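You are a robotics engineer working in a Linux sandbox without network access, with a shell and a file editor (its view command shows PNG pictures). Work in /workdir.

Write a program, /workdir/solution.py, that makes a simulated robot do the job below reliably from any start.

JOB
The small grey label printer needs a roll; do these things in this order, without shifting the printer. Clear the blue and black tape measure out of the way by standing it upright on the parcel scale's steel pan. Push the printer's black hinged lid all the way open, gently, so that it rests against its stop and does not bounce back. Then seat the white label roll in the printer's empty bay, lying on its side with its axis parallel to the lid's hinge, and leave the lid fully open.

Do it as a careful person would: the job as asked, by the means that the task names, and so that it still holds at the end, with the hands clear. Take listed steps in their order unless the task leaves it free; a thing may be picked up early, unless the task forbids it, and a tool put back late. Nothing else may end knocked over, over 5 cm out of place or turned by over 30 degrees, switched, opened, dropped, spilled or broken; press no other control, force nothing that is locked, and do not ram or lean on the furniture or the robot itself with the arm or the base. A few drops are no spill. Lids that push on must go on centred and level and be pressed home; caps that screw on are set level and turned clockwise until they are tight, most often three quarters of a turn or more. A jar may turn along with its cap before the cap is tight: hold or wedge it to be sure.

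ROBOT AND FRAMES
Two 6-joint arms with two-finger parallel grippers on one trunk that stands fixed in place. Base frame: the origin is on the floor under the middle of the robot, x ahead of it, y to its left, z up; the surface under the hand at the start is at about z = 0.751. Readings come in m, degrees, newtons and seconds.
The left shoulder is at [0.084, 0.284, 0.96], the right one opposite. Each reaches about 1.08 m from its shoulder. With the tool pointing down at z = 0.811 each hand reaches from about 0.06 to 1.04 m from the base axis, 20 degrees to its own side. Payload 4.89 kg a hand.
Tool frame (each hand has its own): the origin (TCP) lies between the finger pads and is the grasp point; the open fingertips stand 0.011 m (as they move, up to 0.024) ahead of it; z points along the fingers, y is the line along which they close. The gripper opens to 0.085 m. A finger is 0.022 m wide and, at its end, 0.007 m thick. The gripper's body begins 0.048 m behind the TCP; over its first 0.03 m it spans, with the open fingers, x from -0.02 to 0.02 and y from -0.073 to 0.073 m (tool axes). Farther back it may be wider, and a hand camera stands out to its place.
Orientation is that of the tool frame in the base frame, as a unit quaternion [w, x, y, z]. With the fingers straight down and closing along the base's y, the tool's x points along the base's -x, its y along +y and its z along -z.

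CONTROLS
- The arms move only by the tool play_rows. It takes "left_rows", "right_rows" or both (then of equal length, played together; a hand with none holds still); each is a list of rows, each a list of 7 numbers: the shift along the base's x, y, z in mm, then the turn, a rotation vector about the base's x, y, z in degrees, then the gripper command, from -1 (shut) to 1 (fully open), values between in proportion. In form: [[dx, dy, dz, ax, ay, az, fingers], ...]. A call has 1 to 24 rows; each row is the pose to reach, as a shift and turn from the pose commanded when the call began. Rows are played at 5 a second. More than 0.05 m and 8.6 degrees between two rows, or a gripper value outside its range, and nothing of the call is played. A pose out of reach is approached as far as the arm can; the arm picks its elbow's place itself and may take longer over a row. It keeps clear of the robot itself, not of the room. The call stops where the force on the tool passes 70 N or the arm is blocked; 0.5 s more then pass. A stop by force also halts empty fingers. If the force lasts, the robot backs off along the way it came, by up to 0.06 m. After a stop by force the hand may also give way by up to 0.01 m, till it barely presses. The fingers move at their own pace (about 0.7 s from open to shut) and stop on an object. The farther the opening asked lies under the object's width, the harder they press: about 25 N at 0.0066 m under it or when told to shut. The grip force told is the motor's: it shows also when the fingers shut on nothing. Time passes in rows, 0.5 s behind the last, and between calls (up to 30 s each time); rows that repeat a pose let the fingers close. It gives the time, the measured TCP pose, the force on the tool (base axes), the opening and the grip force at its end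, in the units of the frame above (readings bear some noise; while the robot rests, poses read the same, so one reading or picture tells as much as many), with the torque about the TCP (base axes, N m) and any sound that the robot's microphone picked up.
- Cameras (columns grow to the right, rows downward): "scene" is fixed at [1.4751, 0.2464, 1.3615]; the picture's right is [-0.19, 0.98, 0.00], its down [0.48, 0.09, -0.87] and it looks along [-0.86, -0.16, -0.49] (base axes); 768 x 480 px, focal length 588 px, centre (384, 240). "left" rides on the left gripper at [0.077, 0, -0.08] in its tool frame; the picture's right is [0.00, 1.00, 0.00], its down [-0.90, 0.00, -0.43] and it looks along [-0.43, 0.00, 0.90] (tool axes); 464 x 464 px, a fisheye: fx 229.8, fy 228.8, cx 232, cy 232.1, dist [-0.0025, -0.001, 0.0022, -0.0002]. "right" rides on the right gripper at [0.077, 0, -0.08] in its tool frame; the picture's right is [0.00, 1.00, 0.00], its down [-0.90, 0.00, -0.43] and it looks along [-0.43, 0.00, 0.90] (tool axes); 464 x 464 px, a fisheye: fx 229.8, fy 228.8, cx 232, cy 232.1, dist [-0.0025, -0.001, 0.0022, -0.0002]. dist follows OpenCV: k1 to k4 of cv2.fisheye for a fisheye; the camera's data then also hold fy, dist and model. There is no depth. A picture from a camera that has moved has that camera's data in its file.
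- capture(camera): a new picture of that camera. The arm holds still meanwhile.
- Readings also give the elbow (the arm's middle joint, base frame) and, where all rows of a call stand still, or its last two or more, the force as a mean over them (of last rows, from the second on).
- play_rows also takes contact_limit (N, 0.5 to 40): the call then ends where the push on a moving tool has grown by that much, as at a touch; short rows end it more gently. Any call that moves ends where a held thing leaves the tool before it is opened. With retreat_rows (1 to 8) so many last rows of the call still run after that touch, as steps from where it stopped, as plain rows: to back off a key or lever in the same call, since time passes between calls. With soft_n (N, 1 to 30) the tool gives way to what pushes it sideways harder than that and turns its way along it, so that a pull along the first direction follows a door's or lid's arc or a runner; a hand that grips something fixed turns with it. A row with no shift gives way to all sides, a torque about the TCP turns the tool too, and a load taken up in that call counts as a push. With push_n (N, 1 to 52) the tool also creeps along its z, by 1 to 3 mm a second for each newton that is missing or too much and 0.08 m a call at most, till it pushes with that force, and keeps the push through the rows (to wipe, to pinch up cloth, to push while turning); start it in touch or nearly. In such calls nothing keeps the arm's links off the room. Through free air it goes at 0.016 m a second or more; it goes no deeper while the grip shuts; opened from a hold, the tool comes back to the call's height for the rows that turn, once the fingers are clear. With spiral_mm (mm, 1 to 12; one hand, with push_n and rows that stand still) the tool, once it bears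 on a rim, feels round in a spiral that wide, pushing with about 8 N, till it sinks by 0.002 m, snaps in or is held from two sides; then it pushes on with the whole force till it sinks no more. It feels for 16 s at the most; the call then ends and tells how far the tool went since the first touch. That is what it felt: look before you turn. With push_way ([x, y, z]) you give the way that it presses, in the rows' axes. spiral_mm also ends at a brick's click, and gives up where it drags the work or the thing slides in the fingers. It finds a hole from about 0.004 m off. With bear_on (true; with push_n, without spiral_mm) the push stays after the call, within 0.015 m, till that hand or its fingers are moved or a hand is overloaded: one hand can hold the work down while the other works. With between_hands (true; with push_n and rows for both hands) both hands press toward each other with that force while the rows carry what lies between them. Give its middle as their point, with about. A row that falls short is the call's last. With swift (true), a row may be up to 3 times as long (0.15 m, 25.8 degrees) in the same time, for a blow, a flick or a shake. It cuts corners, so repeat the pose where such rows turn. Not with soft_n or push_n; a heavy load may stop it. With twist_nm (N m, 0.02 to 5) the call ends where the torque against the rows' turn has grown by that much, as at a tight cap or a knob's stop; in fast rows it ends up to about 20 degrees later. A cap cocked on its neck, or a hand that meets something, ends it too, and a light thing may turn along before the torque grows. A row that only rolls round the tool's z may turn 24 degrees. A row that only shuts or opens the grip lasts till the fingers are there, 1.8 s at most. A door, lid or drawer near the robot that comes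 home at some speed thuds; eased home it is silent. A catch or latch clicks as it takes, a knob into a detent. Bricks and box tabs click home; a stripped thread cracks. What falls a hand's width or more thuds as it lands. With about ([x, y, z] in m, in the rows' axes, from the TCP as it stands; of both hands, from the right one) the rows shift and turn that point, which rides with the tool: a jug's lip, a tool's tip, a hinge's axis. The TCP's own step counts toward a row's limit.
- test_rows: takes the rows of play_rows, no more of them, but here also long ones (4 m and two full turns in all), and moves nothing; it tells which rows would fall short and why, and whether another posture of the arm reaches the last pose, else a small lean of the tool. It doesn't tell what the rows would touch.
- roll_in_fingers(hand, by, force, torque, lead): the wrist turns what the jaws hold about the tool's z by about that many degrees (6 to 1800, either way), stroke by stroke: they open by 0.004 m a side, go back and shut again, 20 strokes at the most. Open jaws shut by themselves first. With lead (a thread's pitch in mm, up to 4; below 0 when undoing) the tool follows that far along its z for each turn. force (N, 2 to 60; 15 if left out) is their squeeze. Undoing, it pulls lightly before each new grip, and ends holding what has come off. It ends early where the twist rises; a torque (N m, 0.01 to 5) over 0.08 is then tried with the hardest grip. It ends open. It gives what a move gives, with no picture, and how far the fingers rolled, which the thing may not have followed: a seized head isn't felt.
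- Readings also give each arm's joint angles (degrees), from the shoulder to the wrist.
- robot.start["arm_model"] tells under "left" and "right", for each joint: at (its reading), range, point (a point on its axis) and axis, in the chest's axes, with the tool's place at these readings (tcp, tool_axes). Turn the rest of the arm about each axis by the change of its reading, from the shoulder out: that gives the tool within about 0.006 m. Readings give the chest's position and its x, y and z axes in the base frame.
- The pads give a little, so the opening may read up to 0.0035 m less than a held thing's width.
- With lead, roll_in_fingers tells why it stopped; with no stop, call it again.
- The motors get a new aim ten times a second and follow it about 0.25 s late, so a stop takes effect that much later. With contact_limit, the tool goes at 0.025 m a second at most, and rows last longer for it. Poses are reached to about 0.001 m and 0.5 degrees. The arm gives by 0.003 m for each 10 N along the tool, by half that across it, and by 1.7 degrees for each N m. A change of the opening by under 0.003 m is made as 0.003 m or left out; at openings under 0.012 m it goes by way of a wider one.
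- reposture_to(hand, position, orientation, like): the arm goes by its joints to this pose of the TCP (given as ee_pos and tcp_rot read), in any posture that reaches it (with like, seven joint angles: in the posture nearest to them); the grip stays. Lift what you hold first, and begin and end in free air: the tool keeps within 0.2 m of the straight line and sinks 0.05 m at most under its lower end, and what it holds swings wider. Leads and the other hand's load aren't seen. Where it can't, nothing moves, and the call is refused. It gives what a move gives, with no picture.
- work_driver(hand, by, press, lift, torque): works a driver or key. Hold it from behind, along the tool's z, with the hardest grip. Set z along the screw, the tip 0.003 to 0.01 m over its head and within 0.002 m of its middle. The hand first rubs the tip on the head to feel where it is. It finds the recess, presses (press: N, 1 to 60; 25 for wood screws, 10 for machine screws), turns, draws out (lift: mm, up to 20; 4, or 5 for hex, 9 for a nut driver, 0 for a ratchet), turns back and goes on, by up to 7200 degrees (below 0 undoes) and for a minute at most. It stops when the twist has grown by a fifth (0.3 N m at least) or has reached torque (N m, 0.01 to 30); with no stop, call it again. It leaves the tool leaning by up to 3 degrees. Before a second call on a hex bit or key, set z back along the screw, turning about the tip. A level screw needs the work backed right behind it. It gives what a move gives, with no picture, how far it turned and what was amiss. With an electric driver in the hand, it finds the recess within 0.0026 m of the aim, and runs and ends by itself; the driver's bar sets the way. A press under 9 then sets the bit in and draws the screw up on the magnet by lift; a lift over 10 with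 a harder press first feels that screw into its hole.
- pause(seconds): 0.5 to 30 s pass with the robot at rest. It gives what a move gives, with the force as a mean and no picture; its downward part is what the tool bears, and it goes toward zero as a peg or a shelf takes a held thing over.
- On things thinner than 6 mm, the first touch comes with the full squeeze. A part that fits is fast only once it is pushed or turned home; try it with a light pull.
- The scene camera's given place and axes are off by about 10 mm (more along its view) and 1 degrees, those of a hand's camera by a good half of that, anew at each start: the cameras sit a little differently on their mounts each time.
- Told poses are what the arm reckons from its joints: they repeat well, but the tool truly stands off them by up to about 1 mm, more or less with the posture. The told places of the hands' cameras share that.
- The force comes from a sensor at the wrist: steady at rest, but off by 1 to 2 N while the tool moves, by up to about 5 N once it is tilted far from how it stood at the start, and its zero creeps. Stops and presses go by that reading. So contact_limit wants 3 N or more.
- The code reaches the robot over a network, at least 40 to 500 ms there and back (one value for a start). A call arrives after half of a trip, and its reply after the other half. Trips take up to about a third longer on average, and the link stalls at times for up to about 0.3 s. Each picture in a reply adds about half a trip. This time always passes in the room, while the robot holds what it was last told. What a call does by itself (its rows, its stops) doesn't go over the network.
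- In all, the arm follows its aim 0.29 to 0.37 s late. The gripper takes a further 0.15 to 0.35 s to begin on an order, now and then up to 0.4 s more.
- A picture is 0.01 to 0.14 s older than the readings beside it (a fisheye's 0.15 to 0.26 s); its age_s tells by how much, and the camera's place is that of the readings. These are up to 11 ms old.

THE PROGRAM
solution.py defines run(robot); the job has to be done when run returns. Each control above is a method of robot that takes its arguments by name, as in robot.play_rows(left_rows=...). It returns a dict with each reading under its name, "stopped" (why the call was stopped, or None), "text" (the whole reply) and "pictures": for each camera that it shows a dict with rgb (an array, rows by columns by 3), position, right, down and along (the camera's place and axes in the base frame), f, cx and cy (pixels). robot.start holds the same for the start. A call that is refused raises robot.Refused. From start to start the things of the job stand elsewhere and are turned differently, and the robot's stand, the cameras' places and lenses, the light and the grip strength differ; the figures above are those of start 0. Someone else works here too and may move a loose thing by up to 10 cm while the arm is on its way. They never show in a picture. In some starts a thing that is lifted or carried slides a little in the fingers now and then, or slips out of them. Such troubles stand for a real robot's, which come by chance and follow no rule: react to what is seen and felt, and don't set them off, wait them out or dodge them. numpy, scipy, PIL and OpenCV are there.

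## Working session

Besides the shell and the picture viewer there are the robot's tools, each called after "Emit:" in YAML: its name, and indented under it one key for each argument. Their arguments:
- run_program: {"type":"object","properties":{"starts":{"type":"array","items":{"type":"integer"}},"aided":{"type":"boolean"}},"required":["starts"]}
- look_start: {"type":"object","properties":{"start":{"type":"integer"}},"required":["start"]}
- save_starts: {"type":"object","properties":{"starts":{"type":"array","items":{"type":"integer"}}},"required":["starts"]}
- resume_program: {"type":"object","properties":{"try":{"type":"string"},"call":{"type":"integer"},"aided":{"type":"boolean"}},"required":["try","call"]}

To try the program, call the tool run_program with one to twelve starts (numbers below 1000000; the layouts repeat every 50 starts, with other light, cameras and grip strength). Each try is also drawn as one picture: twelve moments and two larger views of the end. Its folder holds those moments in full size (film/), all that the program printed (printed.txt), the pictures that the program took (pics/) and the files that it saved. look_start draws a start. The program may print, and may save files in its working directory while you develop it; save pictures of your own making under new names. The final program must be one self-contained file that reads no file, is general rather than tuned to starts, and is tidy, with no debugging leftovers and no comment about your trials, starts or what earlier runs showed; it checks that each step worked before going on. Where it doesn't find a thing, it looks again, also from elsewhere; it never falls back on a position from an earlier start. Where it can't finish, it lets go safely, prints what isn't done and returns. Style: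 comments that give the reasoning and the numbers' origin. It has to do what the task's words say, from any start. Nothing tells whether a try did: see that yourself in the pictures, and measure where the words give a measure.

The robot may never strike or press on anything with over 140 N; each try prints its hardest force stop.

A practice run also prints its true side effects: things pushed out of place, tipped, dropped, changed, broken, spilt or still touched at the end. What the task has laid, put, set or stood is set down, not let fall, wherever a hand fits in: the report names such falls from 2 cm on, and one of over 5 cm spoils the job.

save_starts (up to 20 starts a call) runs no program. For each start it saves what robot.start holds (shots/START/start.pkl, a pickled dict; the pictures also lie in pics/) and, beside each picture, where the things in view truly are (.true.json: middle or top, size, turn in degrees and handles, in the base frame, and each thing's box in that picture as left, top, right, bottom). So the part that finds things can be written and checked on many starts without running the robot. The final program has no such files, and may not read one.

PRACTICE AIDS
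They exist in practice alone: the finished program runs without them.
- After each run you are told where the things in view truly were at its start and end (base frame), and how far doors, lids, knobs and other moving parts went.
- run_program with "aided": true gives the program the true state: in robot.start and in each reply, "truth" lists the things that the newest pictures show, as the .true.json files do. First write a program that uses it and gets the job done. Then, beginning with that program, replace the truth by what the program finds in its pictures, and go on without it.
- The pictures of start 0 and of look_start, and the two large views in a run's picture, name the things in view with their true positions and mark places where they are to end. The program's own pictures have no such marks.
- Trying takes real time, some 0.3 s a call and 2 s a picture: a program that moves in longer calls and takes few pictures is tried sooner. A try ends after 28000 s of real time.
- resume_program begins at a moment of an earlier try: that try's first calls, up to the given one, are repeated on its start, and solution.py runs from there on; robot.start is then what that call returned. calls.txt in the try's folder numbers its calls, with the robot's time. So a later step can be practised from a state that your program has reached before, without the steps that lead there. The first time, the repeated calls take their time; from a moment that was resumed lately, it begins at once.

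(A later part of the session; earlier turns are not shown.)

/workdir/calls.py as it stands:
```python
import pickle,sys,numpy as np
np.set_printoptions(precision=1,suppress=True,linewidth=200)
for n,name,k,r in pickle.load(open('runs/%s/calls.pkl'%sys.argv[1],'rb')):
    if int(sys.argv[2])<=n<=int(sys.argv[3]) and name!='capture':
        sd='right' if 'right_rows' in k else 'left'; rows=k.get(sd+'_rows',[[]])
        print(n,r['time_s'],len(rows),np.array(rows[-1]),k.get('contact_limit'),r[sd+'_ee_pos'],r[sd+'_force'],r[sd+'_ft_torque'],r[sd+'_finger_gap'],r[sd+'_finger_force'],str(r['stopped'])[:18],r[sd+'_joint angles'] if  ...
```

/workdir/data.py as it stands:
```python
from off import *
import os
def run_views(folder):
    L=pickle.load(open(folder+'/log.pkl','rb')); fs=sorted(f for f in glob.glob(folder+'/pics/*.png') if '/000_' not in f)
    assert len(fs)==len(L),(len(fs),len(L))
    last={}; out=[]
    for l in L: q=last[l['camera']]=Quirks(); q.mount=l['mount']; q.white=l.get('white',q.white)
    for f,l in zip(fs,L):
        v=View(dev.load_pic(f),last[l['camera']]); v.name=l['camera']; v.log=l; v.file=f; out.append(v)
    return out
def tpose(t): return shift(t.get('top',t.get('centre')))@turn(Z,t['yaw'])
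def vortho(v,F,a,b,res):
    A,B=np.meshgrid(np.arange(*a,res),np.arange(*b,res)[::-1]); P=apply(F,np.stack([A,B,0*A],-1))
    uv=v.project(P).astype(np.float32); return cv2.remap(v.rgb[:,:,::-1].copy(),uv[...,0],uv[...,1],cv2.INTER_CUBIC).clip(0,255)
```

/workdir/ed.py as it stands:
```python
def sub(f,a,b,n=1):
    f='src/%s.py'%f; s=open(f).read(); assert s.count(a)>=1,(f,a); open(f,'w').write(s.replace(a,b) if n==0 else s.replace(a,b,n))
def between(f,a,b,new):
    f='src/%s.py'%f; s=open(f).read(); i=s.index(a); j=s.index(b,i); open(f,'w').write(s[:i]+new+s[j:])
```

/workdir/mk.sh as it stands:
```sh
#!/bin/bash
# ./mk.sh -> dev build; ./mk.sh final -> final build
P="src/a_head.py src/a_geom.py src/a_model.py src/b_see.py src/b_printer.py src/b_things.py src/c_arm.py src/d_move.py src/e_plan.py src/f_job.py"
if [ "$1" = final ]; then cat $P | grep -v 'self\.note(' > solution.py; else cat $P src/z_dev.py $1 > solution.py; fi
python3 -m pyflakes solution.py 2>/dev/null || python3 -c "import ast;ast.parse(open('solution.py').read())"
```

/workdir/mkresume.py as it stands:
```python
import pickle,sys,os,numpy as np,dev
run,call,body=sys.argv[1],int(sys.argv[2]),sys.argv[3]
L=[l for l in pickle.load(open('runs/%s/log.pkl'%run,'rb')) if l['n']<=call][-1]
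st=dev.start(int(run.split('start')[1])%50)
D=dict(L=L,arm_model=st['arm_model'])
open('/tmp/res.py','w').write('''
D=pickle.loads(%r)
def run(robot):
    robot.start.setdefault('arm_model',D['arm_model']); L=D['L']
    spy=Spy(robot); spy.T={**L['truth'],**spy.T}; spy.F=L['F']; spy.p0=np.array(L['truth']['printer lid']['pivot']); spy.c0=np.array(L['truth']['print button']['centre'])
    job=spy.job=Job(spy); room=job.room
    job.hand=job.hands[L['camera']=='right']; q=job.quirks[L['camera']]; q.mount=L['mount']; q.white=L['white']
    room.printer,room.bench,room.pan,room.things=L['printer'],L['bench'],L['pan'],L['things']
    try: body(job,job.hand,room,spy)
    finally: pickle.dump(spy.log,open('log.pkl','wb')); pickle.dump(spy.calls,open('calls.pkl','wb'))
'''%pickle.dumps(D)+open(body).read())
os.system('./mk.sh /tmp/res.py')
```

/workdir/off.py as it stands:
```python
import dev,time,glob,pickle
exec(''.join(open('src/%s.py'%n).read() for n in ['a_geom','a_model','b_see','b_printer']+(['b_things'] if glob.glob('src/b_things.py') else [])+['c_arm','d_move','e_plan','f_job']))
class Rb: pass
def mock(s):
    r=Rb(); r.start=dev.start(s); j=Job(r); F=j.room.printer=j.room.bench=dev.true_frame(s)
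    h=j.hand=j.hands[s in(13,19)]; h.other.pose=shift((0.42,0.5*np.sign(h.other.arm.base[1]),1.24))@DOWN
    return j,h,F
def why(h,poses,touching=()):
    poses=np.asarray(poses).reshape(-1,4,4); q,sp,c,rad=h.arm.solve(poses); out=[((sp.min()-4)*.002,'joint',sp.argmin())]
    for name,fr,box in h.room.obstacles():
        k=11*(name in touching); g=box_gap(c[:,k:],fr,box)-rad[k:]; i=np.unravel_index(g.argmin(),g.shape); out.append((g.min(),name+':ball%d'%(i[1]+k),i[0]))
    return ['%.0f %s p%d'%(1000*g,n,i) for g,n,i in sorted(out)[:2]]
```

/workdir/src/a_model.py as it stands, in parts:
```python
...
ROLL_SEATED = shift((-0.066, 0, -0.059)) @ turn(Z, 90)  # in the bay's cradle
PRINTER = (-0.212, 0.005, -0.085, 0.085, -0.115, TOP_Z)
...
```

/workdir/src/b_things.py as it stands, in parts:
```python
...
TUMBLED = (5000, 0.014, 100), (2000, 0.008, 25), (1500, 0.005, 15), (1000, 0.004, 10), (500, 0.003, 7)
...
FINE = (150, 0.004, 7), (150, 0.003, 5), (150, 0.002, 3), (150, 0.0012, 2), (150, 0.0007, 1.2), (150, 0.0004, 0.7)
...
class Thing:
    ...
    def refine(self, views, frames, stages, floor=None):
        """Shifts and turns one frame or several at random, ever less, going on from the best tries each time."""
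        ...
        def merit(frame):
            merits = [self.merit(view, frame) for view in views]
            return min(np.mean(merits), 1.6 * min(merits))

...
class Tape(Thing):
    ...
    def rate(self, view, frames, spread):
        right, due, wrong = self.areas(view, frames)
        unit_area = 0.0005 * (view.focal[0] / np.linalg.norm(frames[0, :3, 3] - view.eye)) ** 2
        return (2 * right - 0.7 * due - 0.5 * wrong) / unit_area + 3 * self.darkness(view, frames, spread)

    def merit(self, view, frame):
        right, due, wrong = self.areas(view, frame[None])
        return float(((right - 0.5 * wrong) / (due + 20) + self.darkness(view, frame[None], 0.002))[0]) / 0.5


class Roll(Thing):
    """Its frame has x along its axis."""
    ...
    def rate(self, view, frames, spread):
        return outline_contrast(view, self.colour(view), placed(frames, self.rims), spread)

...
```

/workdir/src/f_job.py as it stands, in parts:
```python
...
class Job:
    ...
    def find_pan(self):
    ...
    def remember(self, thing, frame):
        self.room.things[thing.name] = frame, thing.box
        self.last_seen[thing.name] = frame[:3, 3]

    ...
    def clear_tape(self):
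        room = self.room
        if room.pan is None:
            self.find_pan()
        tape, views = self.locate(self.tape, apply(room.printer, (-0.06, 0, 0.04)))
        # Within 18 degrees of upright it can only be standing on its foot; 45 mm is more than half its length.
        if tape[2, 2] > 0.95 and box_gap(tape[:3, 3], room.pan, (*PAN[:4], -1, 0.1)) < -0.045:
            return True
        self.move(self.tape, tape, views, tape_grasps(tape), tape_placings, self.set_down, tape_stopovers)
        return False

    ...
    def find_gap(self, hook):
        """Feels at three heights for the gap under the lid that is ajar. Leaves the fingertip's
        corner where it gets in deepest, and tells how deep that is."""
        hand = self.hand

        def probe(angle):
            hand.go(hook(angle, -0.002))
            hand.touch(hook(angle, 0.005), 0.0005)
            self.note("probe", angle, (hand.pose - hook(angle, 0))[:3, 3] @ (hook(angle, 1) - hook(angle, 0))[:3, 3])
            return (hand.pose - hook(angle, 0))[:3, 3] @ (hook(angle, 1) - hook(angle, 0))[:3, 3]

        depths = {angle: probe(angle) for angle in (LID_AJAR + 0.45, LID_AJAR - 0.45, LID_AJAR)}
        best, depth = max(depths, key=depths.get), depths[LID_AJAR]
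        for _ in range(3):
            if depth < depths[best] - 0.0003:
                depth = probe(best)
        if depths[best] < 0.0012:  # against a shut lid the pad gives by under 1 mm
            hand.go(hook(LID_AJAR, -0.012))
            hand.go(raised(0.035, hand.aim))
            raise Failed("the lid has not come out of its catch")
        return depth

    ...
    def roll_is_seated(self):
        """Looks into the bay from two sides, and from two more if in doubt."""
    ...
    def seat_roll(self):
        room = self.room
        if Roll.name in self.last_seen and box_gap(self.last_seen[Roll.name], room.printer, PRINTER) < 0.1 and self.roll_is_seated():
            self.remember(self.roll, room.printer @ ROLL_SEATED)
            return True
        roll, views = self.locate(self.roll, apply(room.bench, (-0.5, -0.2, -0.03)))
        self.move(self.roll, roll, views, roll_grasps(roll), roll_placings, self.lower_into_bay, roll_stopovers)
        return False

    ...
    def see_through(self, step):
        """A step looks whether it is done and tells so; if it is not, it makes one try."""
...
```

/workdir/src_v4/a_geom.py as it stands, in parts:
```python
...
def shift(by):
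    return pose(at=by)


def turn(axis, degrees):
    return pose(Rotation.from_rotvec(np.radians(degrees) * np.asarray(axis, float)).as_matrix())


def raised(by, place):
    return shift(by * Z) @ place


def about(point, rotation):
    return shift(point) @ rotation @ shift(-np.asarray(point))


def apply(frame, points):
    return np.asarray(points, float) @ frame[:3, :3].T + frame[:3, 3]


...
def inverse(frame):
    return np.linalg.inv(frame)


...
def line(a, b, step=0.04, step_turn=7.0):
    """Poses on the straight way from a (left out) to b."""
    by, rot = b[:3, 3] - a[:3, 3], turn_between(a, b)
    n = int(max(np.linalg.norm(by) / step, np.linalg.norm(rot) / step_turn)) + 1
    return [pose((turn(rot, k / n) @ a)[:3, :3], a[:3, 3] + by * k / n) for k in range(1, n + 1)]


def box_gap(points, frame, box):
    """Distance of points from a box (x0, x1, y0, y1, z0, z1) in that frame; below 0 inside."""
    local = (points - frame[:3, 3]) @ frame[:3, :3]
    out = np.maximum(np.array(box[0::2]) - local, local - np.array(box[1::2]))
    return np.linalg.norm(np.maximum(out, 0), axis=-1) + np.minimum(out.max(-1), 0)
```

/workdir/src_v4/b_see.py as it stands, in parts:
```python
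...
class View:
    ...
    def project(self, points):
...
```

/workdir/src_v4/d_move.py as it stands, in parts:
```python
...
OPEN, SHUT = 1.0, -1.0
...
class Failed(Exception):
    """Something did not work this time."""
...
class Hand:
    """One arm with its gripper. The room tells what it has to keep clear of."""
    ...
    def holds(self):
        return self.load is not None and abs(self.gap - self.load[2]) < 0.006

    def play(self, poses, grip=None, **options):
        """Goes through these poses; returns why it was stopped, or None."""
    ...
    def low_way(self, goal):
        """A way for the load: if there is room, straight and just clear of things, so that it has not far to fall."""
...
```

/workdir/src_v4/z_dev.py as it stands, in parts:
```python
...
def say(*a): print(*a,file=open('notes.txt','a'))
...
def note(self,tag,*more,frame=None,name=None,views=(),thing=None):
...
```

```bash
cd /workdir && python3 - <<'E'
from ed import *
sub('f_job','if depths[best] < 0.0012:  # against a shut lid the pad gives by under 1 mm','if depths[best] < 0.0009:  # against a shut lid the pad gives by about 0.6 mm')
E
./mk.sh; python3 calls.py 034_start124 90 98 | cut -c1-190; grep -E "^#(8[5-9]|9|10|11)" runs/034_start124/notes.txt | cut -c1-170;  python3 calls.py 034_start116 90 97 | cut -c1-190; grep -E "^#(8[5-9]|9|10|11)" runs/034_start116/notes.txt | cut -c1-170
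```

```text
90 245.7 1 [ 0.1  0.6 -0.1 -0.4  0.2 -2.   1. ] None [0.4454, 0.0886, 0.846] [1.8, -0.2, -1.7] [0.02, 0.19, 0.03] 0.0847 0.2 None 
91 249.8 15 [ 19.9   8.6 -66.6   0.   -0.   -0.    1. ] 4.0 [0.4654, 0.0964, 0.78] [2.4, -0.1, -0.9] [-0.02, 0.28, 0.03] 0.0847 0.0 stopped in row 15  
92 250.8 1 [-0.6  0.6 -0.4 -0.1 -0.3  0.   1. ] 4.5 [0.4647, 0.0975, 0.78] [2.2, 0.4, -2.0] [-0.02, 0.22, 0.04] 0.0847 0.2 None 
93 252.7 4 [ 0.  0.  0.  0.  0.  0. -1.] None [0.4647, 0.0977, 0.78] [1.4, 0.8, 1.0] [-0.05, 0.16, 0.02] 0.0792 22.5 None 
94 254.2 4 [ 0.  0. 30.  0.  0.  0. -1.] None [0.4646, 0.0981, 0.8092] [1.6, 0.0, -5.0] [0.0, 0.14, -0.02] 0.0792 23.2 None 
95 259.5 19 [395.6 127.2 135.8  -7.2 -11.9  71.1  -1. ] 5 [0.5552, 0.127, 0.8208] [1.8, 0.7, 0.2] [0.02, 0.2, 0.04] 0.0684 9.7 stopped in row 5 ( 
96 261.8 4 [0. 0. 0. 0. 0. 0. 1.] None [0.555, 0.1268, 0.8208] [1.8, -0.5, -1.5] [0.07, 0.19, 0.03] 0.0851 0.0 None 
97 264.6 10 [-13.3  -8.2  47.5   0.    0.    0.    1. ] 6.0 [0.542, 0.1177, 0.8666] [2.7, 0.4, -1.8] [-0.04, 0.29, 0.02] 0.0851 0.0 None 
98 267.2 9 [  2.6   3.2 133.5 -11.9  13.8  17.7   1. ] None [0.5442, 0.1215, 1.0008] [0.9, 0.4, -1.2] [-0.04, 0.13, -0.02] 0.0851 0.0 None 
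#9 0s survey err at rib [-0.5  0.6  0.4] 0.33 lid -0.0 116
#11 0s survey err at rib [-1.1  0.1  2.1] 0.3 lid -0.0 175
#87 0s found roll at [-0.479 -0.095 -0.078] up [0. 0. 1.] merit [1.87 1.64 1.28] err [ 0.4  0.7 -0.2] 1.4 tilt 0
#89 0s near roll at [-0.479 -0.094 -0.078] up [0. 0. 1.] merit [1.48] err [-0.   0.3 -0.2] -0.7 tilt 0
#93 253s grip lid 100.0 [ 0. -1.  0.] [0. 0. 0.] F [1.5 0.7 1. ] gap 0.0792 18.0
#97 265s TROUBLE the load has slipped out of the fingers lid 100.0 [ 0. -1.  0.] [0. 0. 0.] F [ 2.7  0.2 -1.8] gap 0.0851
#99 0s glimpse roll at [-0.38  -0.069 -0.078] up [0. 0. 1.] merit [1.35] err [-1.1 -0.7 -2.2] 1.6 tilt 9
#104 0s found roll at [-0.381 -0.07  -0.074] up [ 0. -1.  1.] merit [1.44 1.9  1.24] err [-0.1 -0.1  1.9] 1.0 tilt 9
#106 0s near roll at [-0.38  -0.07  -0.074] up [ 0. -1.  0.] merit [2.02] err [-0.3 -0.   1.8] 0.9 tilt 9
#109 294s grip lid 100.0 [ 0. -1.  0.] [0. 0. 0.] F [-1.3 -0.2  0.2] gap 0.0795 18.9904
#115 320s seat lid 100.0 [ 0. -1.  0.] [0. 0. 0.] F [ 1.2  0.9 -2.7] gap 0.0792 0.0011
90 271.4 1 [-0.5 -0.2 -0.4 -0.3 -0.2  0.9  1. ] None [0.3416, 0.05, 0.8557] [0.6, 0.5, -0.2] [-0.05, 0.09, -0.01] 0.0848 0.0 None 
91 275.2 14 [ 10.8   9.8 -68.5   0.    0.    0.    1. ] 4.0 [0.3519, 0.0591, 0.7867] [0.0, 0.0, 0.0] [-0.01, 0.01, -0.01] 0.0848 0.1 None 
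92 277.5 4 [ 0.  0.  0.  0.  0.  0. -1.] None [0.3517, 0.0592, 0.7868] [0.2, -0.3, 0.0] [0.06, 0.03, 0.03] 0.08 33.3 None 
93 279.3 4 [ 0.  0. 30.  0.  0.  0. -1.] None [0.3519, 0.0594, 0.8168] [0.4, 0.4, -4.3] [-0.02, 0.05, -0.03] 0.08 33.1 None 
94 285.2 23 [513.6 134.7 135.8  -5.4 -12.3  48.3  -1. ] 5 [0.4557, 0.0865, 0.8295] [0.6, 1.4, 5.2] [-0.08, 0.22, -0.09] 0.066 33.7 stopped in row 5 ( 
95 287.8 4 [0. 0. 0. 0. 0. 0. 1.] None [0.4557, 0.0865, 0.8295] [0.9, 0.6, -0.3] [-0.08, 0.13, -0.02] 0.0852 0.0 None 
96 290.8 10 [-8.2 -7.7 48.7  0.   0.   0.   1. ] 6.0 [0.4468, 0.0787, 0.876] [0.3, 0.6, -0.5] [-0.08, 0.03, -0.03] 0.0852 0.1 None 
97 293.1 6 [ -3.2  -4.4 130.9  -9.2   9.1   4.4   1. ] None [0.443, 0.0749, 1.0069] [0.0, -0.2, 0.2] [0.05, 0.02, -0.02] 0.0852 0.0 None 
#10 0s survey err at rib [-0.   0.5  1.1] -0.03 lid -0.0 223
#87 0s found roll at [-0.588 -0.129 -0.078] up [0. 0. 1.] merit [1.59 1.77 1.81] err [ 1.2 -0.6 -0.8] 0.1 tilt 0
#89 0s near roll at [-0.589 -0.129 -0.078] up [0. 0. 1.] merit [1.87] err [ 0.5 -0.3 -0.8] 1.1 tilt 0
#92 278s grip lid 100.0 [0. 0. 0.] [1. 0. 0.] F [ 0.2 -0.3  0. ] gap 0.08 12.0
#96 291s TROUBLE the load has slipped out of the fingers lid 100.0 [0. 0. 0.] [1. 0. 0.] F [ 0.3  0.6 -0.5] gap 0.0852
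#98 0s glimpse roll at [-0.485 -0.109 -0.078] up [0. 0. 1.] merit [1.59] err [-1.3  0.5 -0.8] 0.0 tilt 8
#103 0s found roll at [-0.485 -0.107 -0.078] up [0. 0. 1.] merit [1.5  1.71 1.96] err [ 0.2  1.1 -0.8] -0.7 tilt 8
#105 0s near roll at [-0.485 -0.107 -0.078] up [0. 0. 1.] merit [1.79] err [ 0.5  0.8 -0.8] -0.0 tilt 8
#108 324s grip lid 100.0 [0. 0. 0.] [1. 0. 0.] F [0.5 1.3 2.7] gap 0.0792 12.0
#112 353s seat lid 100.0 [0. 0. 0.] [1. 0. 0.] F [ 0.9  0.1 -3.3] gap 0.0747 0.0008
#117 0s check err at rib [-0.4  0.5 -0.8] -0.04 lid 100.0 60 101.0
```

```bash
cd /workdir && python3 - <<'E'
from ed import *
sub('f_job','''        if room.pan is None:
            self.find_pan()
''','''        self.find_pan()
''')
between('f_job','        if Roll.name in self.last_seen and','        roll, views = self.locate','''        if Roll.name in self.last_seen:  # after a try
            if box_gap(self.last_seen[Roll.name], room.printer, PRINTER) < 0.1 and self.roll_is_seated():
                self.remember(self.roll, room.printer @ ROLL_SEATED)
                return True
            self.see_through(self.open_lid)  # what went wrong may have moved the lid or the printer
''')
E
cat > mkdrop.py <<'E'
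import sys,os
run,call,U,V,yaw=sys.argv[1:6]
open('/tmp/body.py','w').write('''
def body(job,hand,room,spy):
    job.stop_felt=job.lid_touched=True
    real=hand.carry
    def carry(goal):
        hand.carry=real
        goal=about(goal[:3,3],turn(Z,%s))@shift(%s*room.printer[:3,1])@goal
        way=[]
        for p in hand.low_way(goal): way+=line(way[-1] if way else hand.aim,p,0.008)
        way=[p for p in way if apply(inverse(room.printer)@p,hand.load[0])[0]<%s]
        hand.play(way[::-3][::-1]); say('drop at',apply(inverse(room.printer)@hand.pose,hand.load[0]))
        hand.play([hand.aim]*4,OPEN); raise Failed('dropped')
    hand.carry=carry
    hand.holds=lambda: hand.grip<0 and Hand.holds(hand)
    try: job.see_through(job.seat_roll)
    except Stuck as e: print('stuck',e)
    job.note('end')
TRIES=5
'''%(yaw,V,U))
os.system('python3 mkresume.py %s %s /tmp/body.py'%(run,call))
E
grep -E "check|glimpse" runs/034_start120/notes.txt | cut -c1-80; python3 mkdrop.py 034_start120 79 -0.115 0 0
```

```text
#18 0s glimpse tape at [-0.061  0.     0.039] up [0. 0. 1.] merit [1.83] err [ 0
#38 0s glimpse tape at [-0.153 -0.264 -0.024] up [0. 0. 1.] merit [2.13] err [ 0
#45 0s check err at rib [ 0.5 -0.3 -0.4] -0.03 lid -0.0 60 2.0
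#83 0s check err at rib [ 0.5 -0.7 -0.5] -0.3 lid 100.0 60 101.0
#85 0s glimpse roll at [-0.569 -0.374 -0.078] up [0. 0. 1.] merit [1.92] err [-2
#105 0s check err at rib [ 0.5 -0.7 -0.5] -0.3 lid 100.0 58 101.0
#108 0s check err at rib [ 0.5 -0.7 -0.5] -0.3 lid 100.0 59 100.5
#110 0s check err at rib [ 0.5 -0.7 -0.5] -0.3 lid 100.0 60 100.5
#112 0s glimpse tape at [-0.153 -0.264 -0.023] up [0. 0. 1.] merit [2.12] err [ 
```

```bash
cd /workdir && python3 mkdrop.py 034_start120 85 -0.115 0 0
```

```text
(no output)
```

Emit:
resume_program:
  try: "034_start120"
  call: 84
  aided: true

```text
start 120: the program ran to its end; ended at 682 s after 160 calls; force stops 0; side effects: none; picture: runs/035_start120/film.png
truly, at the start (base frame, m): tape measure middle [0.887, 0.256, 0.917], turned -84.0 degrees; scale platter top [0.828, -0.011, 0.82], turned 6.0 degrees; printer lid middle [0.886, 0.256, 0.878], turned to -0.0 degrees (shut 0.0, open 100.0); label roll middle [0.422, -0.167, 0.799], turned -1.0 degrees; bench lamp switch middle [0.49, 0.453, 1.153], turned to 8.0 degrees (shut -8.0, open 8.0); daylight lamp box middle [0.599, -0.317, 0.872], turned -84.0 degrees; short carton flap middle [0.855, -0.346, 1.056], turned to 120.0 degrees (shut 0.0, open 120.0); cleaning rag middle [0.378, 0.325, 0.761], its own corners [[0.234, 0.356, 0.76], [0.236, 0.354, 0.762], [0.488, 0.415, 0.762], [0.488, 0.417, 0.76]], 52% lying open; print button middle [0.768, 0.289, 0.886], slid to -0.0 (shut 0.0, open 0.003); daylight lamp box middle [0.611, -0.451, 0.872], turned -79.0 degrees; printer switch middle [0.778, 0.2, 0.887], turned to -8.0 degrees (shut -8.0, open 8.0)
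truly, at the end (base frame, m): tape measure middle [0.822, -0.015, 0.854], turned -132.0 degrees; scale platter top [0.828, -0.011, 0.82], turned 6.0 degrees; printer lid middle [0.958, 0.264, 0.938], turned to 100.0 degrees (shut 0.0, open 100.0); daylight lamp box middle [0.599, -0.317, 0.872], turned -84.0 degrees; parcel scale middle [0.831, -0.04, 0.791], turned 6.0 degrees; short carton flap middle [0.855, -0.346, 1.056], turned to 120.0 degrees (shut 0.0, open 120.0); tare button middle [0.908, -0.167, 0.808], slid to -0.0 (shut 0.0, open 0.003); daylight lamp box middle [0.611, -0.451, 0.872], turned -79.0 degrees; long carton flap middle [0.735, -0.625, 1.061], turned to 120.0 degrees (shut 0.0, open 120.0); scale switch middle [0.972, -0.159, 0.808], turned to 8.0 degrees (shut -8.0, open 8.0); daylight lamp box middle [0.628, -0.585, 0.872], turned -88.0 degrees; daylight lamp box middle [0.919, -0.413, 0.883], turned 6.0 degrees; print button middle [0.768, 0.289, 0.886], slid to -0.0 (shut 0.0, open 0.003); label printer middle [0.804, 0.247, 0.823], turned -84.0 degrees
truly, parts that move: printer lid turns from 0 (shut) to 100 (open) degrees: -0 at the start, -0 to 100 on the way, 100 at the end; bench lamp switch turns from -8 (shut) to 8 (open) degrees: 8 at the start, 8 to 8 on the way, 8 at the end; short carton flap turns from 0 (shut) to 120 (open) degrees: 120 at the start, 120 to 120 on the way, 120 at the end; print button slides from 0 (shut) to 3 (open) mm: -0 at the start, -0 to -0 on the way, -0 at the end; printer switch turns from -8 (shut) to 8 (open) degrees: -8 at the start, -8 to -8 on the way, -8 at the end; long carton flap turns from 0 (shut) to 120 (open) degrees: 120 at the start, 120 to 120 on the way, 120 at the end; tare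 button slides from 0 (shut) to 3 (open) mm: -0 at the start, -0 to -0 on the way, -0 at the end; scale switch turns from -8 (shut) to 8 (open) degrees: 8 at the start, 8 to 8 on the way, 8 at the end
stuck the roll is not to be seen
```

```bash
cd /workdir && cut -c1-160 runs/035*/notes.txt; python3 mkdrop.py 034_start120 85 -0.085 0.02 20
```

```text
#2 0s glimpse roll at [-0.569 -0.374 -0.078] up [0. 0. 1.] merit [1.95] err [-2.6 -0.9 -0.5] 1.0 tilt 0
#7 0s found roll at [-0.566 -0.374 -0.078] up [0. 0. 1.] merit [1.83 1.84 1.88] err [ 0.1 -0.5 -0.5] 0.6 tilt 0
#9 0s near roll at [-0.566 -0.374 -0.078] up [0. 0. 1.] merit [1.83] err [ 0.4 -0.7 -0.5] 0.8 tilt 0
#12 253s grip lid 100.0 [0. 0. 0.] [0. 0. 0.] F [-0.2  1.1  0. ] gap 0.0794 12.0
drop at [-0.115  -0.0312  0.0818]
#18 268s TROUBLE the load has slipped out of the fingers lid 100.0 [0. 0. 0.] [0. 0. 0.] F [-1.3  0.4  0. ] gap 0.0851
#20 0s check err at rib [ 0.5 -0.7 -0.5] -0.3 lid 100.0 60 101.0
#23 0s check err at rib [ 0.5 -0.7 -0.5] -0.3 lid 100.0 59 100.5
#23 0s bay roll at [-0.066 -0.    -0.059] up [0. 0. 1.] merit [0.39 0.07] err [  6.2   2.3 -27.5] -11.2 tilt 83
#25 0s check err at rib [ 0.5 -0.7 -0.5] -0.3 lid 100.0 60 100.0
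#25 0s bay roll at [-0.066 -0.    -0.059] up [0. 0. 1.] merit [0.39 0.07 0.64] err [  6.2   2.3 -27.5] -11.2 tilt 83
#27 0s check err at rib [ 0.5 -0.7 -0.5] -0.3 lid 100.0 58 97.0
#27 0s bay roll at [-0.066 -0.    -0.059] up [0. 0. 1.] merit [0.39 0.07 0.64 0.2 ] err [  6.2   2.3 -27.5] -11.2 tilt 83
#29 0s check err at rib [ 0.5 -0.7 -0.5] -0.3 lid 100.0 60 101.0
#31 0s glimpse roll at [-0.283 -0.174 -0.017] up [0. 0. 1.] merit [0.91] err [-122.4  248.9   14.6] -11.8 tilt 83
#35 0s found NONE
#37 0s found NONE
#39 0s found NONE
#42 0s glimpse roll at [-0.08  -0.183 -0.017] up [0. 0. 1.] merit [0.81] err [-170.4   51.1   14.6] 79.9 tilt 83
#47 0s found NONE
#49 0s found NONE
#53 0s found NONE
#55 0s glimpse roll at [-0.153 -0.361 -0.017] up [0. 0. 1.] merit [0.83] err [-331.3  157.8   14.6] 79.1 tilt 83
#61 0s found NONE
#63 0s found NONE
#65 0s found NONE
#67 0s glimpse NONE
#69 0s glimpse roll at [-0.634  0.094 -0.078] up [0. 0. 1.] merit [1.01] err [208.8 541.3 -46.5] -3.3 tilt 83
#73 0s found NONE
#75 0s found NONE
#77 0s found NONE
#79 0s glimpse roll at [-0.158 -0.007  0.045] up [0. 0. 1.] merit [0.89] err [16.7 93.7 77. ] -9.3 tilt 83
#84 0s found NONE
#87 0s found NONE
#89 0s found NONE
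#91 0s glimpse NONE
#94 0s glimpse NONE
#96 0s glimpse roll at [-0.268 -0.175 -0.017] up [0. 0. 1.] merit [1.2] err [-126.2  234.5   14.6] -12.7 tilt 83
#101 0s found NONE
#104 0s found NONE
#106 0s found NONE
#109 0s glimpse roll at [-0.283 -0.177 -0.017] up [0. 0. 1.] merit [0.92] err [-125.7  249.4   14.6] -9.9 tilt 83
#113 0s found NONE
#116 0s found NONE
#118 0s found NONE
#120 0s glimpse roll at [-0.28  -0.341 -0.017] up [0. 0. 1.] merit [0.88] err [-286.8  278.7   14.6] 79.1 tilt 83
#125 0s found NONE
#127 0s found NONE
#130 0s found NONE
#132 0s glimpse roll at [-0.316 -0.206 -0.017] up [0. 0. 1.] merit [0.82] err [-147.5  287.4   14.6] -10.8 tilt 83
#137 0s found NONE
#139 0s found NONE
#142 0s found NONE
#144 0s glimpse NONE
#146 0s glimpse NONE
#148 0s glimpse NONE
#151 0s glimpse roll at [-0.327 -0.348 -0.017] up [0. 0. 1.] merit [1.02] err [-284.4  326.    14.6] -12.8 tilt 83
#156 0s found NONE
#158 0s found NONE
#160 0s found NONE
#160 0s end lid 100.0 [0. 0. 0.] [0. 0. 0.] F [-0.4  0.4 -1. ] gap 0.0851
```

Emit:
resume_program:
  try: "034_start120"
  call: 84
  aided: true

```text
start 120: the program ran to its end; ended at 1017 s after 276 calls; force stops 0; side effects: none; picture: runs/036_start120/film.png
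truly, at the start (base frame, m): tape measure middle [0.887, 0.256, 0.917], turned -84.0 degrees; scale platter top [0.828, -0.011, 0.82], turned 6.0 degrees; printer lid middle [0.886, 0.256, 0.878], turned to -0.0 degrees (shut 0.0, open 100.0); label roll middle [0.422, -0.167, 0.799], turned -1.0 degrees; bench lamp switch middle [0.49, 0.453, 1.153], turned to 8.0 degrees (shut -8.0, open 8.0); daylight lamp box middle [0.599, -0.317, 0.872], turned -84.0 degrees; short carton flap middle [0.855, -0.346, 1.056], turned to 120.0 degrees (shut 0.0, open 120.0); cleaning rag middle [0.378, 0.325, 0.761], its own corners [[0.234, 0.356, 0.76], [0.236, 0.354, 0.762], [0.488, 0.415, 0.762], [0.488, 0.417, 0.76]], 52% lying open; print button middle [0.768, 0.289, 0.886], slid to -0.0 (shut 0.0, open 0.003); daylight lamp box middle [0.611, -0.451, 0.872], turned -79.0 degrees; printer switch middle [0.778, 0.2, 0.887], turned to -8.0 degrees (shut -8.0, open 8.0)
truly, at the end (base frame, m): tape measure middle [0.822, -0.015, 0.854], turned -132.0 degrees; scale platter top [0.828, -0.011, 0.82], turned 6.0 degrees; printer lid middle [0.957, 0.264, 0.938], turned to 99.5 degrees (shut 0.0, open 100.0); label roll middle [0.887, 0.263, 0.844], turned 79.0 degrees; daylight lamp box middle [0.599, -0.317, 0.872], turned -84.0 degrees; daylight lamp box middle [0.611, -0.451, 0.872], turned -79.0 degrees; long carton flap middle [0.735, -0.625, 1.061], turned to 120.0 degrees (shut 0.0, open 120.0); daylight lamp box middle [0.628, -0.585, 0.872], turned -88.0 degrees
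truly, parts that move: printer lid turns from 0 (shut) to 100 (open) degrees: -0 at the start, -0 to 100 on the way, 99.5 at the end; bench lamp switch turns from -8 (shut) to 8 (open) degrees: 8 at the start, 8 to 8 on the way, 8 at the end; short carton flap turns from 0 (shut) to 120 (open) degrees: 120 at the start, 120 to 120 on the way, 120 at the end; print button slides from 0 (shut) to 3 (open) mm: -0 at the start, -0 to -0 on the way, -0 at the end; printer switch turns from -8 (shut) to 8 (open) degrees: -8 at the start, -8 to -8 on the way, -8 at the end; long carton flap turns from 0 (shut) to 120 (open) degrees: 120 at the start, 120 to 120 on the way, 120 at the end; long carton flap turns from 0 (shut) to 120 (open) degrees: 120 at the start, 120 to 120 on the way, 120 at the end; long carton flap turns from 0 (shut) to 120 (open) degrees: -0.2 at the start, -0.2 to -0.2 on the way, -0.2 at the end
stuck the roll is not to be seen
```

```bash
cd /workdir && cut -c1-160 runs/036*/notes.txt | head -40
```

```text
#2 0s glimpse roll at [-0.569 -0.374 -0.078] up [0. 0. 1.] merit [1.92] err [-2.3 -1.  -0.5] 0.9 tilt 0
#7 0s found roll at [-0.566 -0.373 -0.078] up [0. 0. 1.] merit [1.81 1.85 1.89] err [ 0.  -0.1 -0.5] 0.6 tilt 0
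#9 0s near roll at [-0.566 -0.374 -0.078] up [0. 0. 1.] merit [1.78] err [ 0.6 -0.8 -0.5] 0.8 tilt 0
#12 253s grip lid 100.0 [0. 0. 0.] [0. 0. 0.] F [-0.   0.5  0.2] gap 0.0794 12.0
drop at [-0.0854  0.0137  0.0807]
#18 269s TROUBLE the load has slipped out of the fingers lid 99.5 [0. 0. 0.] [0. 0. 0.] F [-0.6  0.9  0.6] gap 0.0851
#20 0s check err at rib [ 0.5 -0.7 -0.5] -0.3 lid 99.5 60 101.0
#23 0s check err at rib [ 0.5 -0.7 -0.5] -0.3 lid 99.5 60 100.0
#23 0s bay roll at [-0.066 -0.    -0.059] up [0. 0. 1.] merit [ 0.18 -0.01] err [ -8.6   3.5 -26.5] 16.8 tilt 81
#25 0s check err at rib [ 0.5 -0.7 -0.5] -0.3 lid 99.5 57 100.0
#25 0s bay roll at [-0.066 -0.    -0.059] up [0. 0. 1.] merit [ 0.18 -0.01  0.04] err [ -8.6   3.5 -26.5] 16.8 tilt 81
#27 0s check err at rib [ 0.5 -0.7 -0.5] -0.3 lid 99.5 60 100.5
#27 0s bay roll at [-0.066 -0.    -0.059] up [0. 0. 1.] merit [ 0.18 -0.01  0.04  0.33] err [ -8.6   3.5 -26.5] 16.8 tilt 81
#29 0s check err at rib [ 0.5 -0.7 -0.5] -0.3 lid 99.5 60 100.0
#31 0s glimpse roll at [-0.277 -0.177 -0.017] up [0. 0. 1.] merit [1.02] err [-239.1  154.5   15.6] 17.2 tilt 81
#35 0s found NONE
#37 0s found NONE
#39 0s found NONE
#41 0s glimpse roll at [-0.283 -0.173 -0.017] up [0. 0. 1.] merit [0.85] err [-236.9  161.6   15.6] 16.7 tilt 81
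#45 0s found NONE
#48 0s found NONE
#50 0s found NONE
#52 0s glimpse roll at [-0.191 -0.356 -0.007] up [-1.  0.  0.] merit [0.82] err [-385.2   20.6   25.6] -44.5 tilt 81
#57 0s found NONE
#60 0s found NONE
#62 0s found NONE
#64 0s glimpse roll at [-0.323 -0.209 -0.017] up [0. 0. 1.] merit [0.88] err [-282.8  189.2   15.6] 16.7 tilt 81
#69 0s found NONE
#71 0s found NONE
#73 0s found NONE
#76 0s glimpse NONE
#79 0s glimpse roll at [-0.21  -0.017  0.045] up [0. 0. 1.] merit [0.82] err [-66.6 136.3  78. ] 17.1 tilt 81
#84 0s found NONE
#87 0s found NONE
#89 0s found NONE
#92 0s glimpse NONE
#95 0s glimpse NONE
#97 0s glimpse roll at [-0.271 -0.174 -0.017] up [0. 0. 1.] merit [1.01] err [-234.8  149.2   15.6] 16.2 tilt 81
#102 0s found NONE
#105 0s found NONE
```

```bash
cd /workdir && cat > t61.py <<'E'
from data import *
rows=[]
for run,ns in (('runs/035_start120',(20,23,25,27)),('runs/036_start120',(20,23,25,27)),('runs/034_start120',(83,)),('runs/034_start122',None),('runs/034_start124',None),('runs/034_start118',None)):
    V=run_views(run)
    if ns is None: ns=[int(l.split()[0][1:]) for l in open(run+'/notes.txt') if ' check ' in l][1:2]
    for n in ns:
        v=[v for v in V if v.log['n']<=n][-1]; f=v.log['printer']@ROLL_SEATED; p=v.project(f[:3,3]+0.03*Z); im=cv2.getRectSubPix((255*(v.rgb/255)**0.7).astype(np.uint8),(160,160),(float(p[0]),float(p[1]))); rows.append(cv2.resize(im,None,fx=2,fy=2,interpolation=cv2.INTER_CUBIC))
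cv2.imwrite('m.png',np.vstack([np.hstack(rows[k:k+4]) for k in (0,4,8)])[:,:,::-1])
E
python3 t61.py; grep -v NONE runs/036*/notes.txt | grep -v glimpse | cut -c1-150 | tail -n +13 | head -20
```

```text
#29 0s check err at rib [ 0.5 -0.7 -0.5] -0.3 lid 99.5 60 100.0
#162 0s found roll at [-0.061  0.005 -0.028] up [-1.  0. -1.] merit [0.79 1.36 1.22] err [-2.7  0.2  4.2] 1.4 tilt 81
#162 0s TROUBLE the arm has no room or reach to take the roll lid 99.5 [0. 0. 0.] [0. 0. 0.] F [ 0.2  1.3 -0.8] gap 0.0851
#164 0s check err at rib [ 0.5 -0.7 -0.5] -0.3 lid 99.5 60 101.0
#167 0s check err at rib [ 0.5 -0.7 -0.5] -0.3 lid 99.5 60 99.5
#167 0s bay roll at [-0.066 -0.    -0.059] up [0. 0. 1.] merit [0.15 0.02] err [ -8.6   3.5 -26.5] 16.8 tilt 81
#169 0s check err at rib [ 0.5 -0.7 -0.5] -0.3 lid 99.5 57 100.5
#169 0s bay roll at [-0.066 -0.    -0.059] up [0. 0. 1.] merit [0.15 0.02 0.03] err [ -8.6   3.5 -26.5] 16.8 tilt 81
#171 0s check err at rib [ 0.5 -0.7 -0.5] -0.3 lid 99.5 60 100.5
#171 0s bay roll at [-0.066 -0.    -0.059] up [0. 0. 1.] merit [0.15 0.02 0.03 0.35] err [ -8.6   3.5 -26.5] 16.8 tilt 81
#173 0s check err at rib [ 0.5 -0.7 -0.5] -0.3 lid 99.5 60 99.5
#276 0s end lid 99.5 [0. 0. 0.] [0. 0. 0.] F [-0.6  0.4 -0.9] gap 0.0851
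```

View /workdir/m.png

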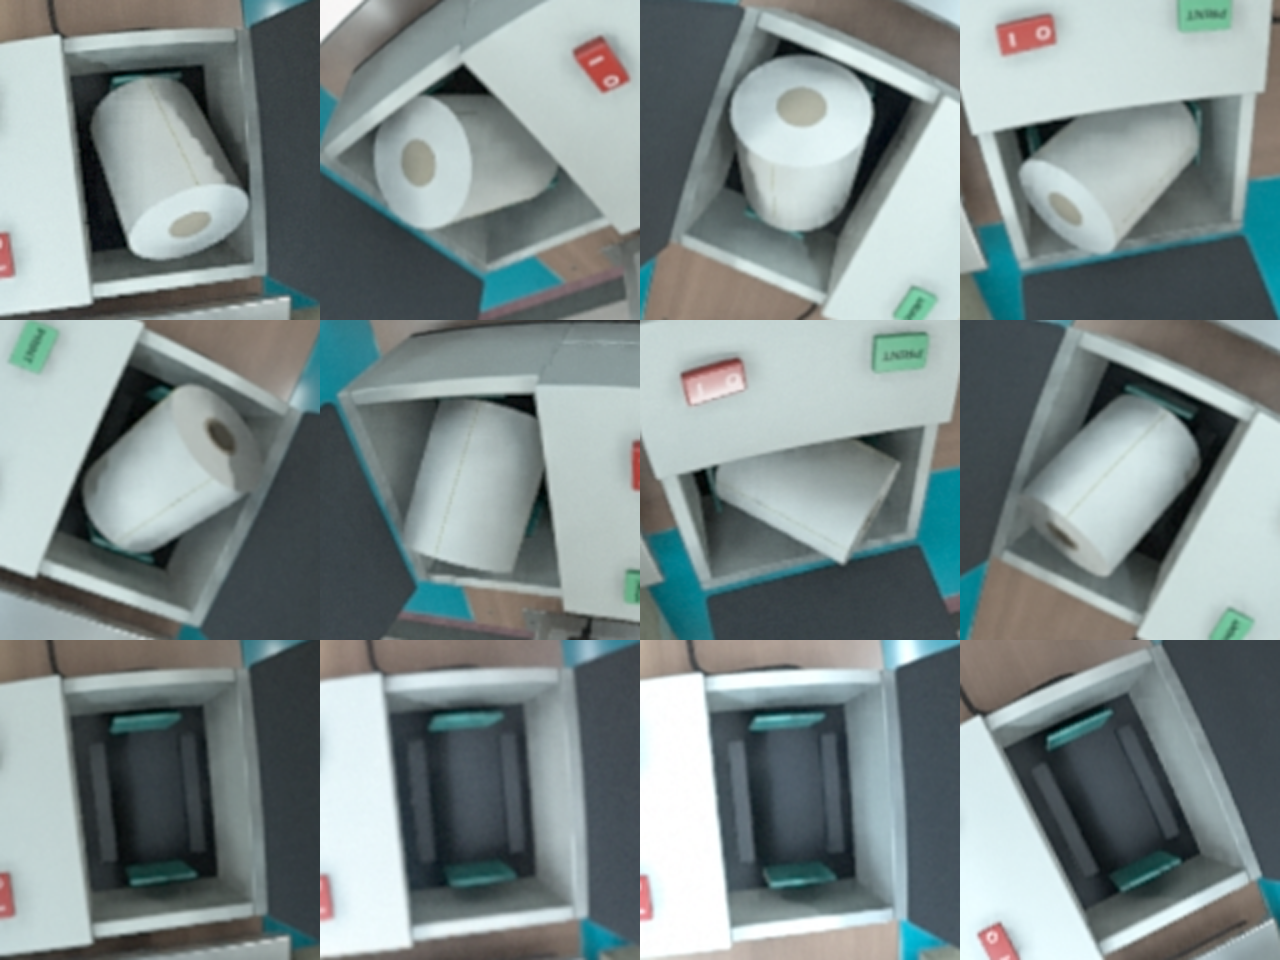

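```bash
cd /workdir && cat > t62.py <<'E'
from data import *
rows=[]; R=Roll()
def draw(v,F,segs,c0):
    p=v.project(apply(F,(-0.06,0,-0.02))); im=cv2.getRectSubPix((255*(v.rgb/255)**0.7).astype(np.uint8),(160,160),(float(p[0]),float(p[1]))); im=cv2.resize(im,None,fx=2.7,fy=2.7,interpolation=cv2.INTER_CUBIC)
    for s in segs:
        q=((v.project(s)-p+80)*2.7*16).astype(np.int32); cv2.polylines(im,[q],False,c0,1,cv2.LINE_AA,4)
    return im
def rect(F,pts): return apply(F,np.concatenate([np.linspace(a,b,8) for a,b in zip(pts,pts[1:]+pts[:1])]))
for run in ('runs/034_start120','runs/034_start118','runs/034_start119'):
    V=run_views(run); n=[int(l.split()[0][1:]) for l in open(run+'/notes.txt') if ' check ' in l][1]
    v=[v for v in V if v.log['n']<=n][-1]; F=v.log['printer']
    S=[rect(F,[(-.1225,-.077,-.005),(-.008,-.077,-.005),(-.008,.077,-.005),(-.1225,.077,-.005)])]+[rect(F,[(-.096,s*.056,-.099),(-.036,s*.056,-.099),(-.036,s*.056,-.045),(-.096,s*.056,-.045)]) for s in (1,-1)]
    rows.append(draw(v,F,S,(255,0,0)))
for run in ('runs/035_start120','runs/036_start120'):
    V=run_views(run); vs=[v for v in V if 20<=v.log['n']<=27]; F=vs[0].log['printer']; t0=time.time()
    rating=lambda f:sum(R.rate(v,f[None],0.002)[0] for v in vs)
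    f=R.refine(vs,raised(0.03,F@ROLL_SEATED),TUMBLED+FINE)
    print((inverse(F)@f)[:3,[0,3]].T.round(3),(f[:3,3]-vs[0].log['truth']['label roll']['centre']).round(4),[round(R.merit(v,f),2) for v in vs],time.time()-t0)
    for v in vs[:3]: rows.append(draw(v,F,[apply(f,R.rims[:24]),apply(f,R.rims[24:])],(255,0,0)))
cv2.imwrite('m.png',cv2.resize(np.vstack([np.hstack(rows[k:k+3]) for k in (0,3,6)])[:,:,::-1],None,fx=.85,fy=.85,interpolation=cv2.INTER_AREA))
E
python3 t62.py; for f in runs/02[2-9]*/notes.txt runs/03[0-4]*/notes.txt; do awk -v f=$f '/ grip /{g=$2; w=$0; sub(/.*gap /,"",w)} /slipped/{print substr(f,6,13), substr(w,1,5), $2-g}' $f; done | tr '\n' ';'; ls -d runs/02[2-9]* runs/03[0-4]* | wc -l
```

```text
[[-0.133  0.732 -0.668]
 [-0.063 -0.006 -0.03 ]] [-0.0003 -0.0004  0.0011] [1.63, 0.91, 1.67, 1.0] 1.2863197326660156
[[-0.205 -0.696 -0.688]
 [-0.062  0.006 -0.03 ]] [-0.0016 -0.0014  0.0024] [1.35, 1.03, 0.85, 1.31] 1.2490437030792236
022_start3/no 0.079 3;022_start3/no 0.079 3;023_start0/no 0.079 4;023_start0/no 0.079 17;023_start3/no 0.079 5;024_start1/no 0.079 9;024_start1/no 0.079 9;024_start14/n 0.080 8;024_start14/n 0.079 12;024_start18/n 0.08  10;024_start18/n 0.079 10;025_start1/no 0.079 10;025_start14/n 0.079 12;031_start10/n 0.079 14;031_start4/no 0.031 16;032_start4/no 0.031 16;032_start4/no 0.031 16;032_start4/no 0.067 9;032_start4/no 0.067 13;034_start116/ 0.08  13;034_start124/ 0.079 12;68
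```

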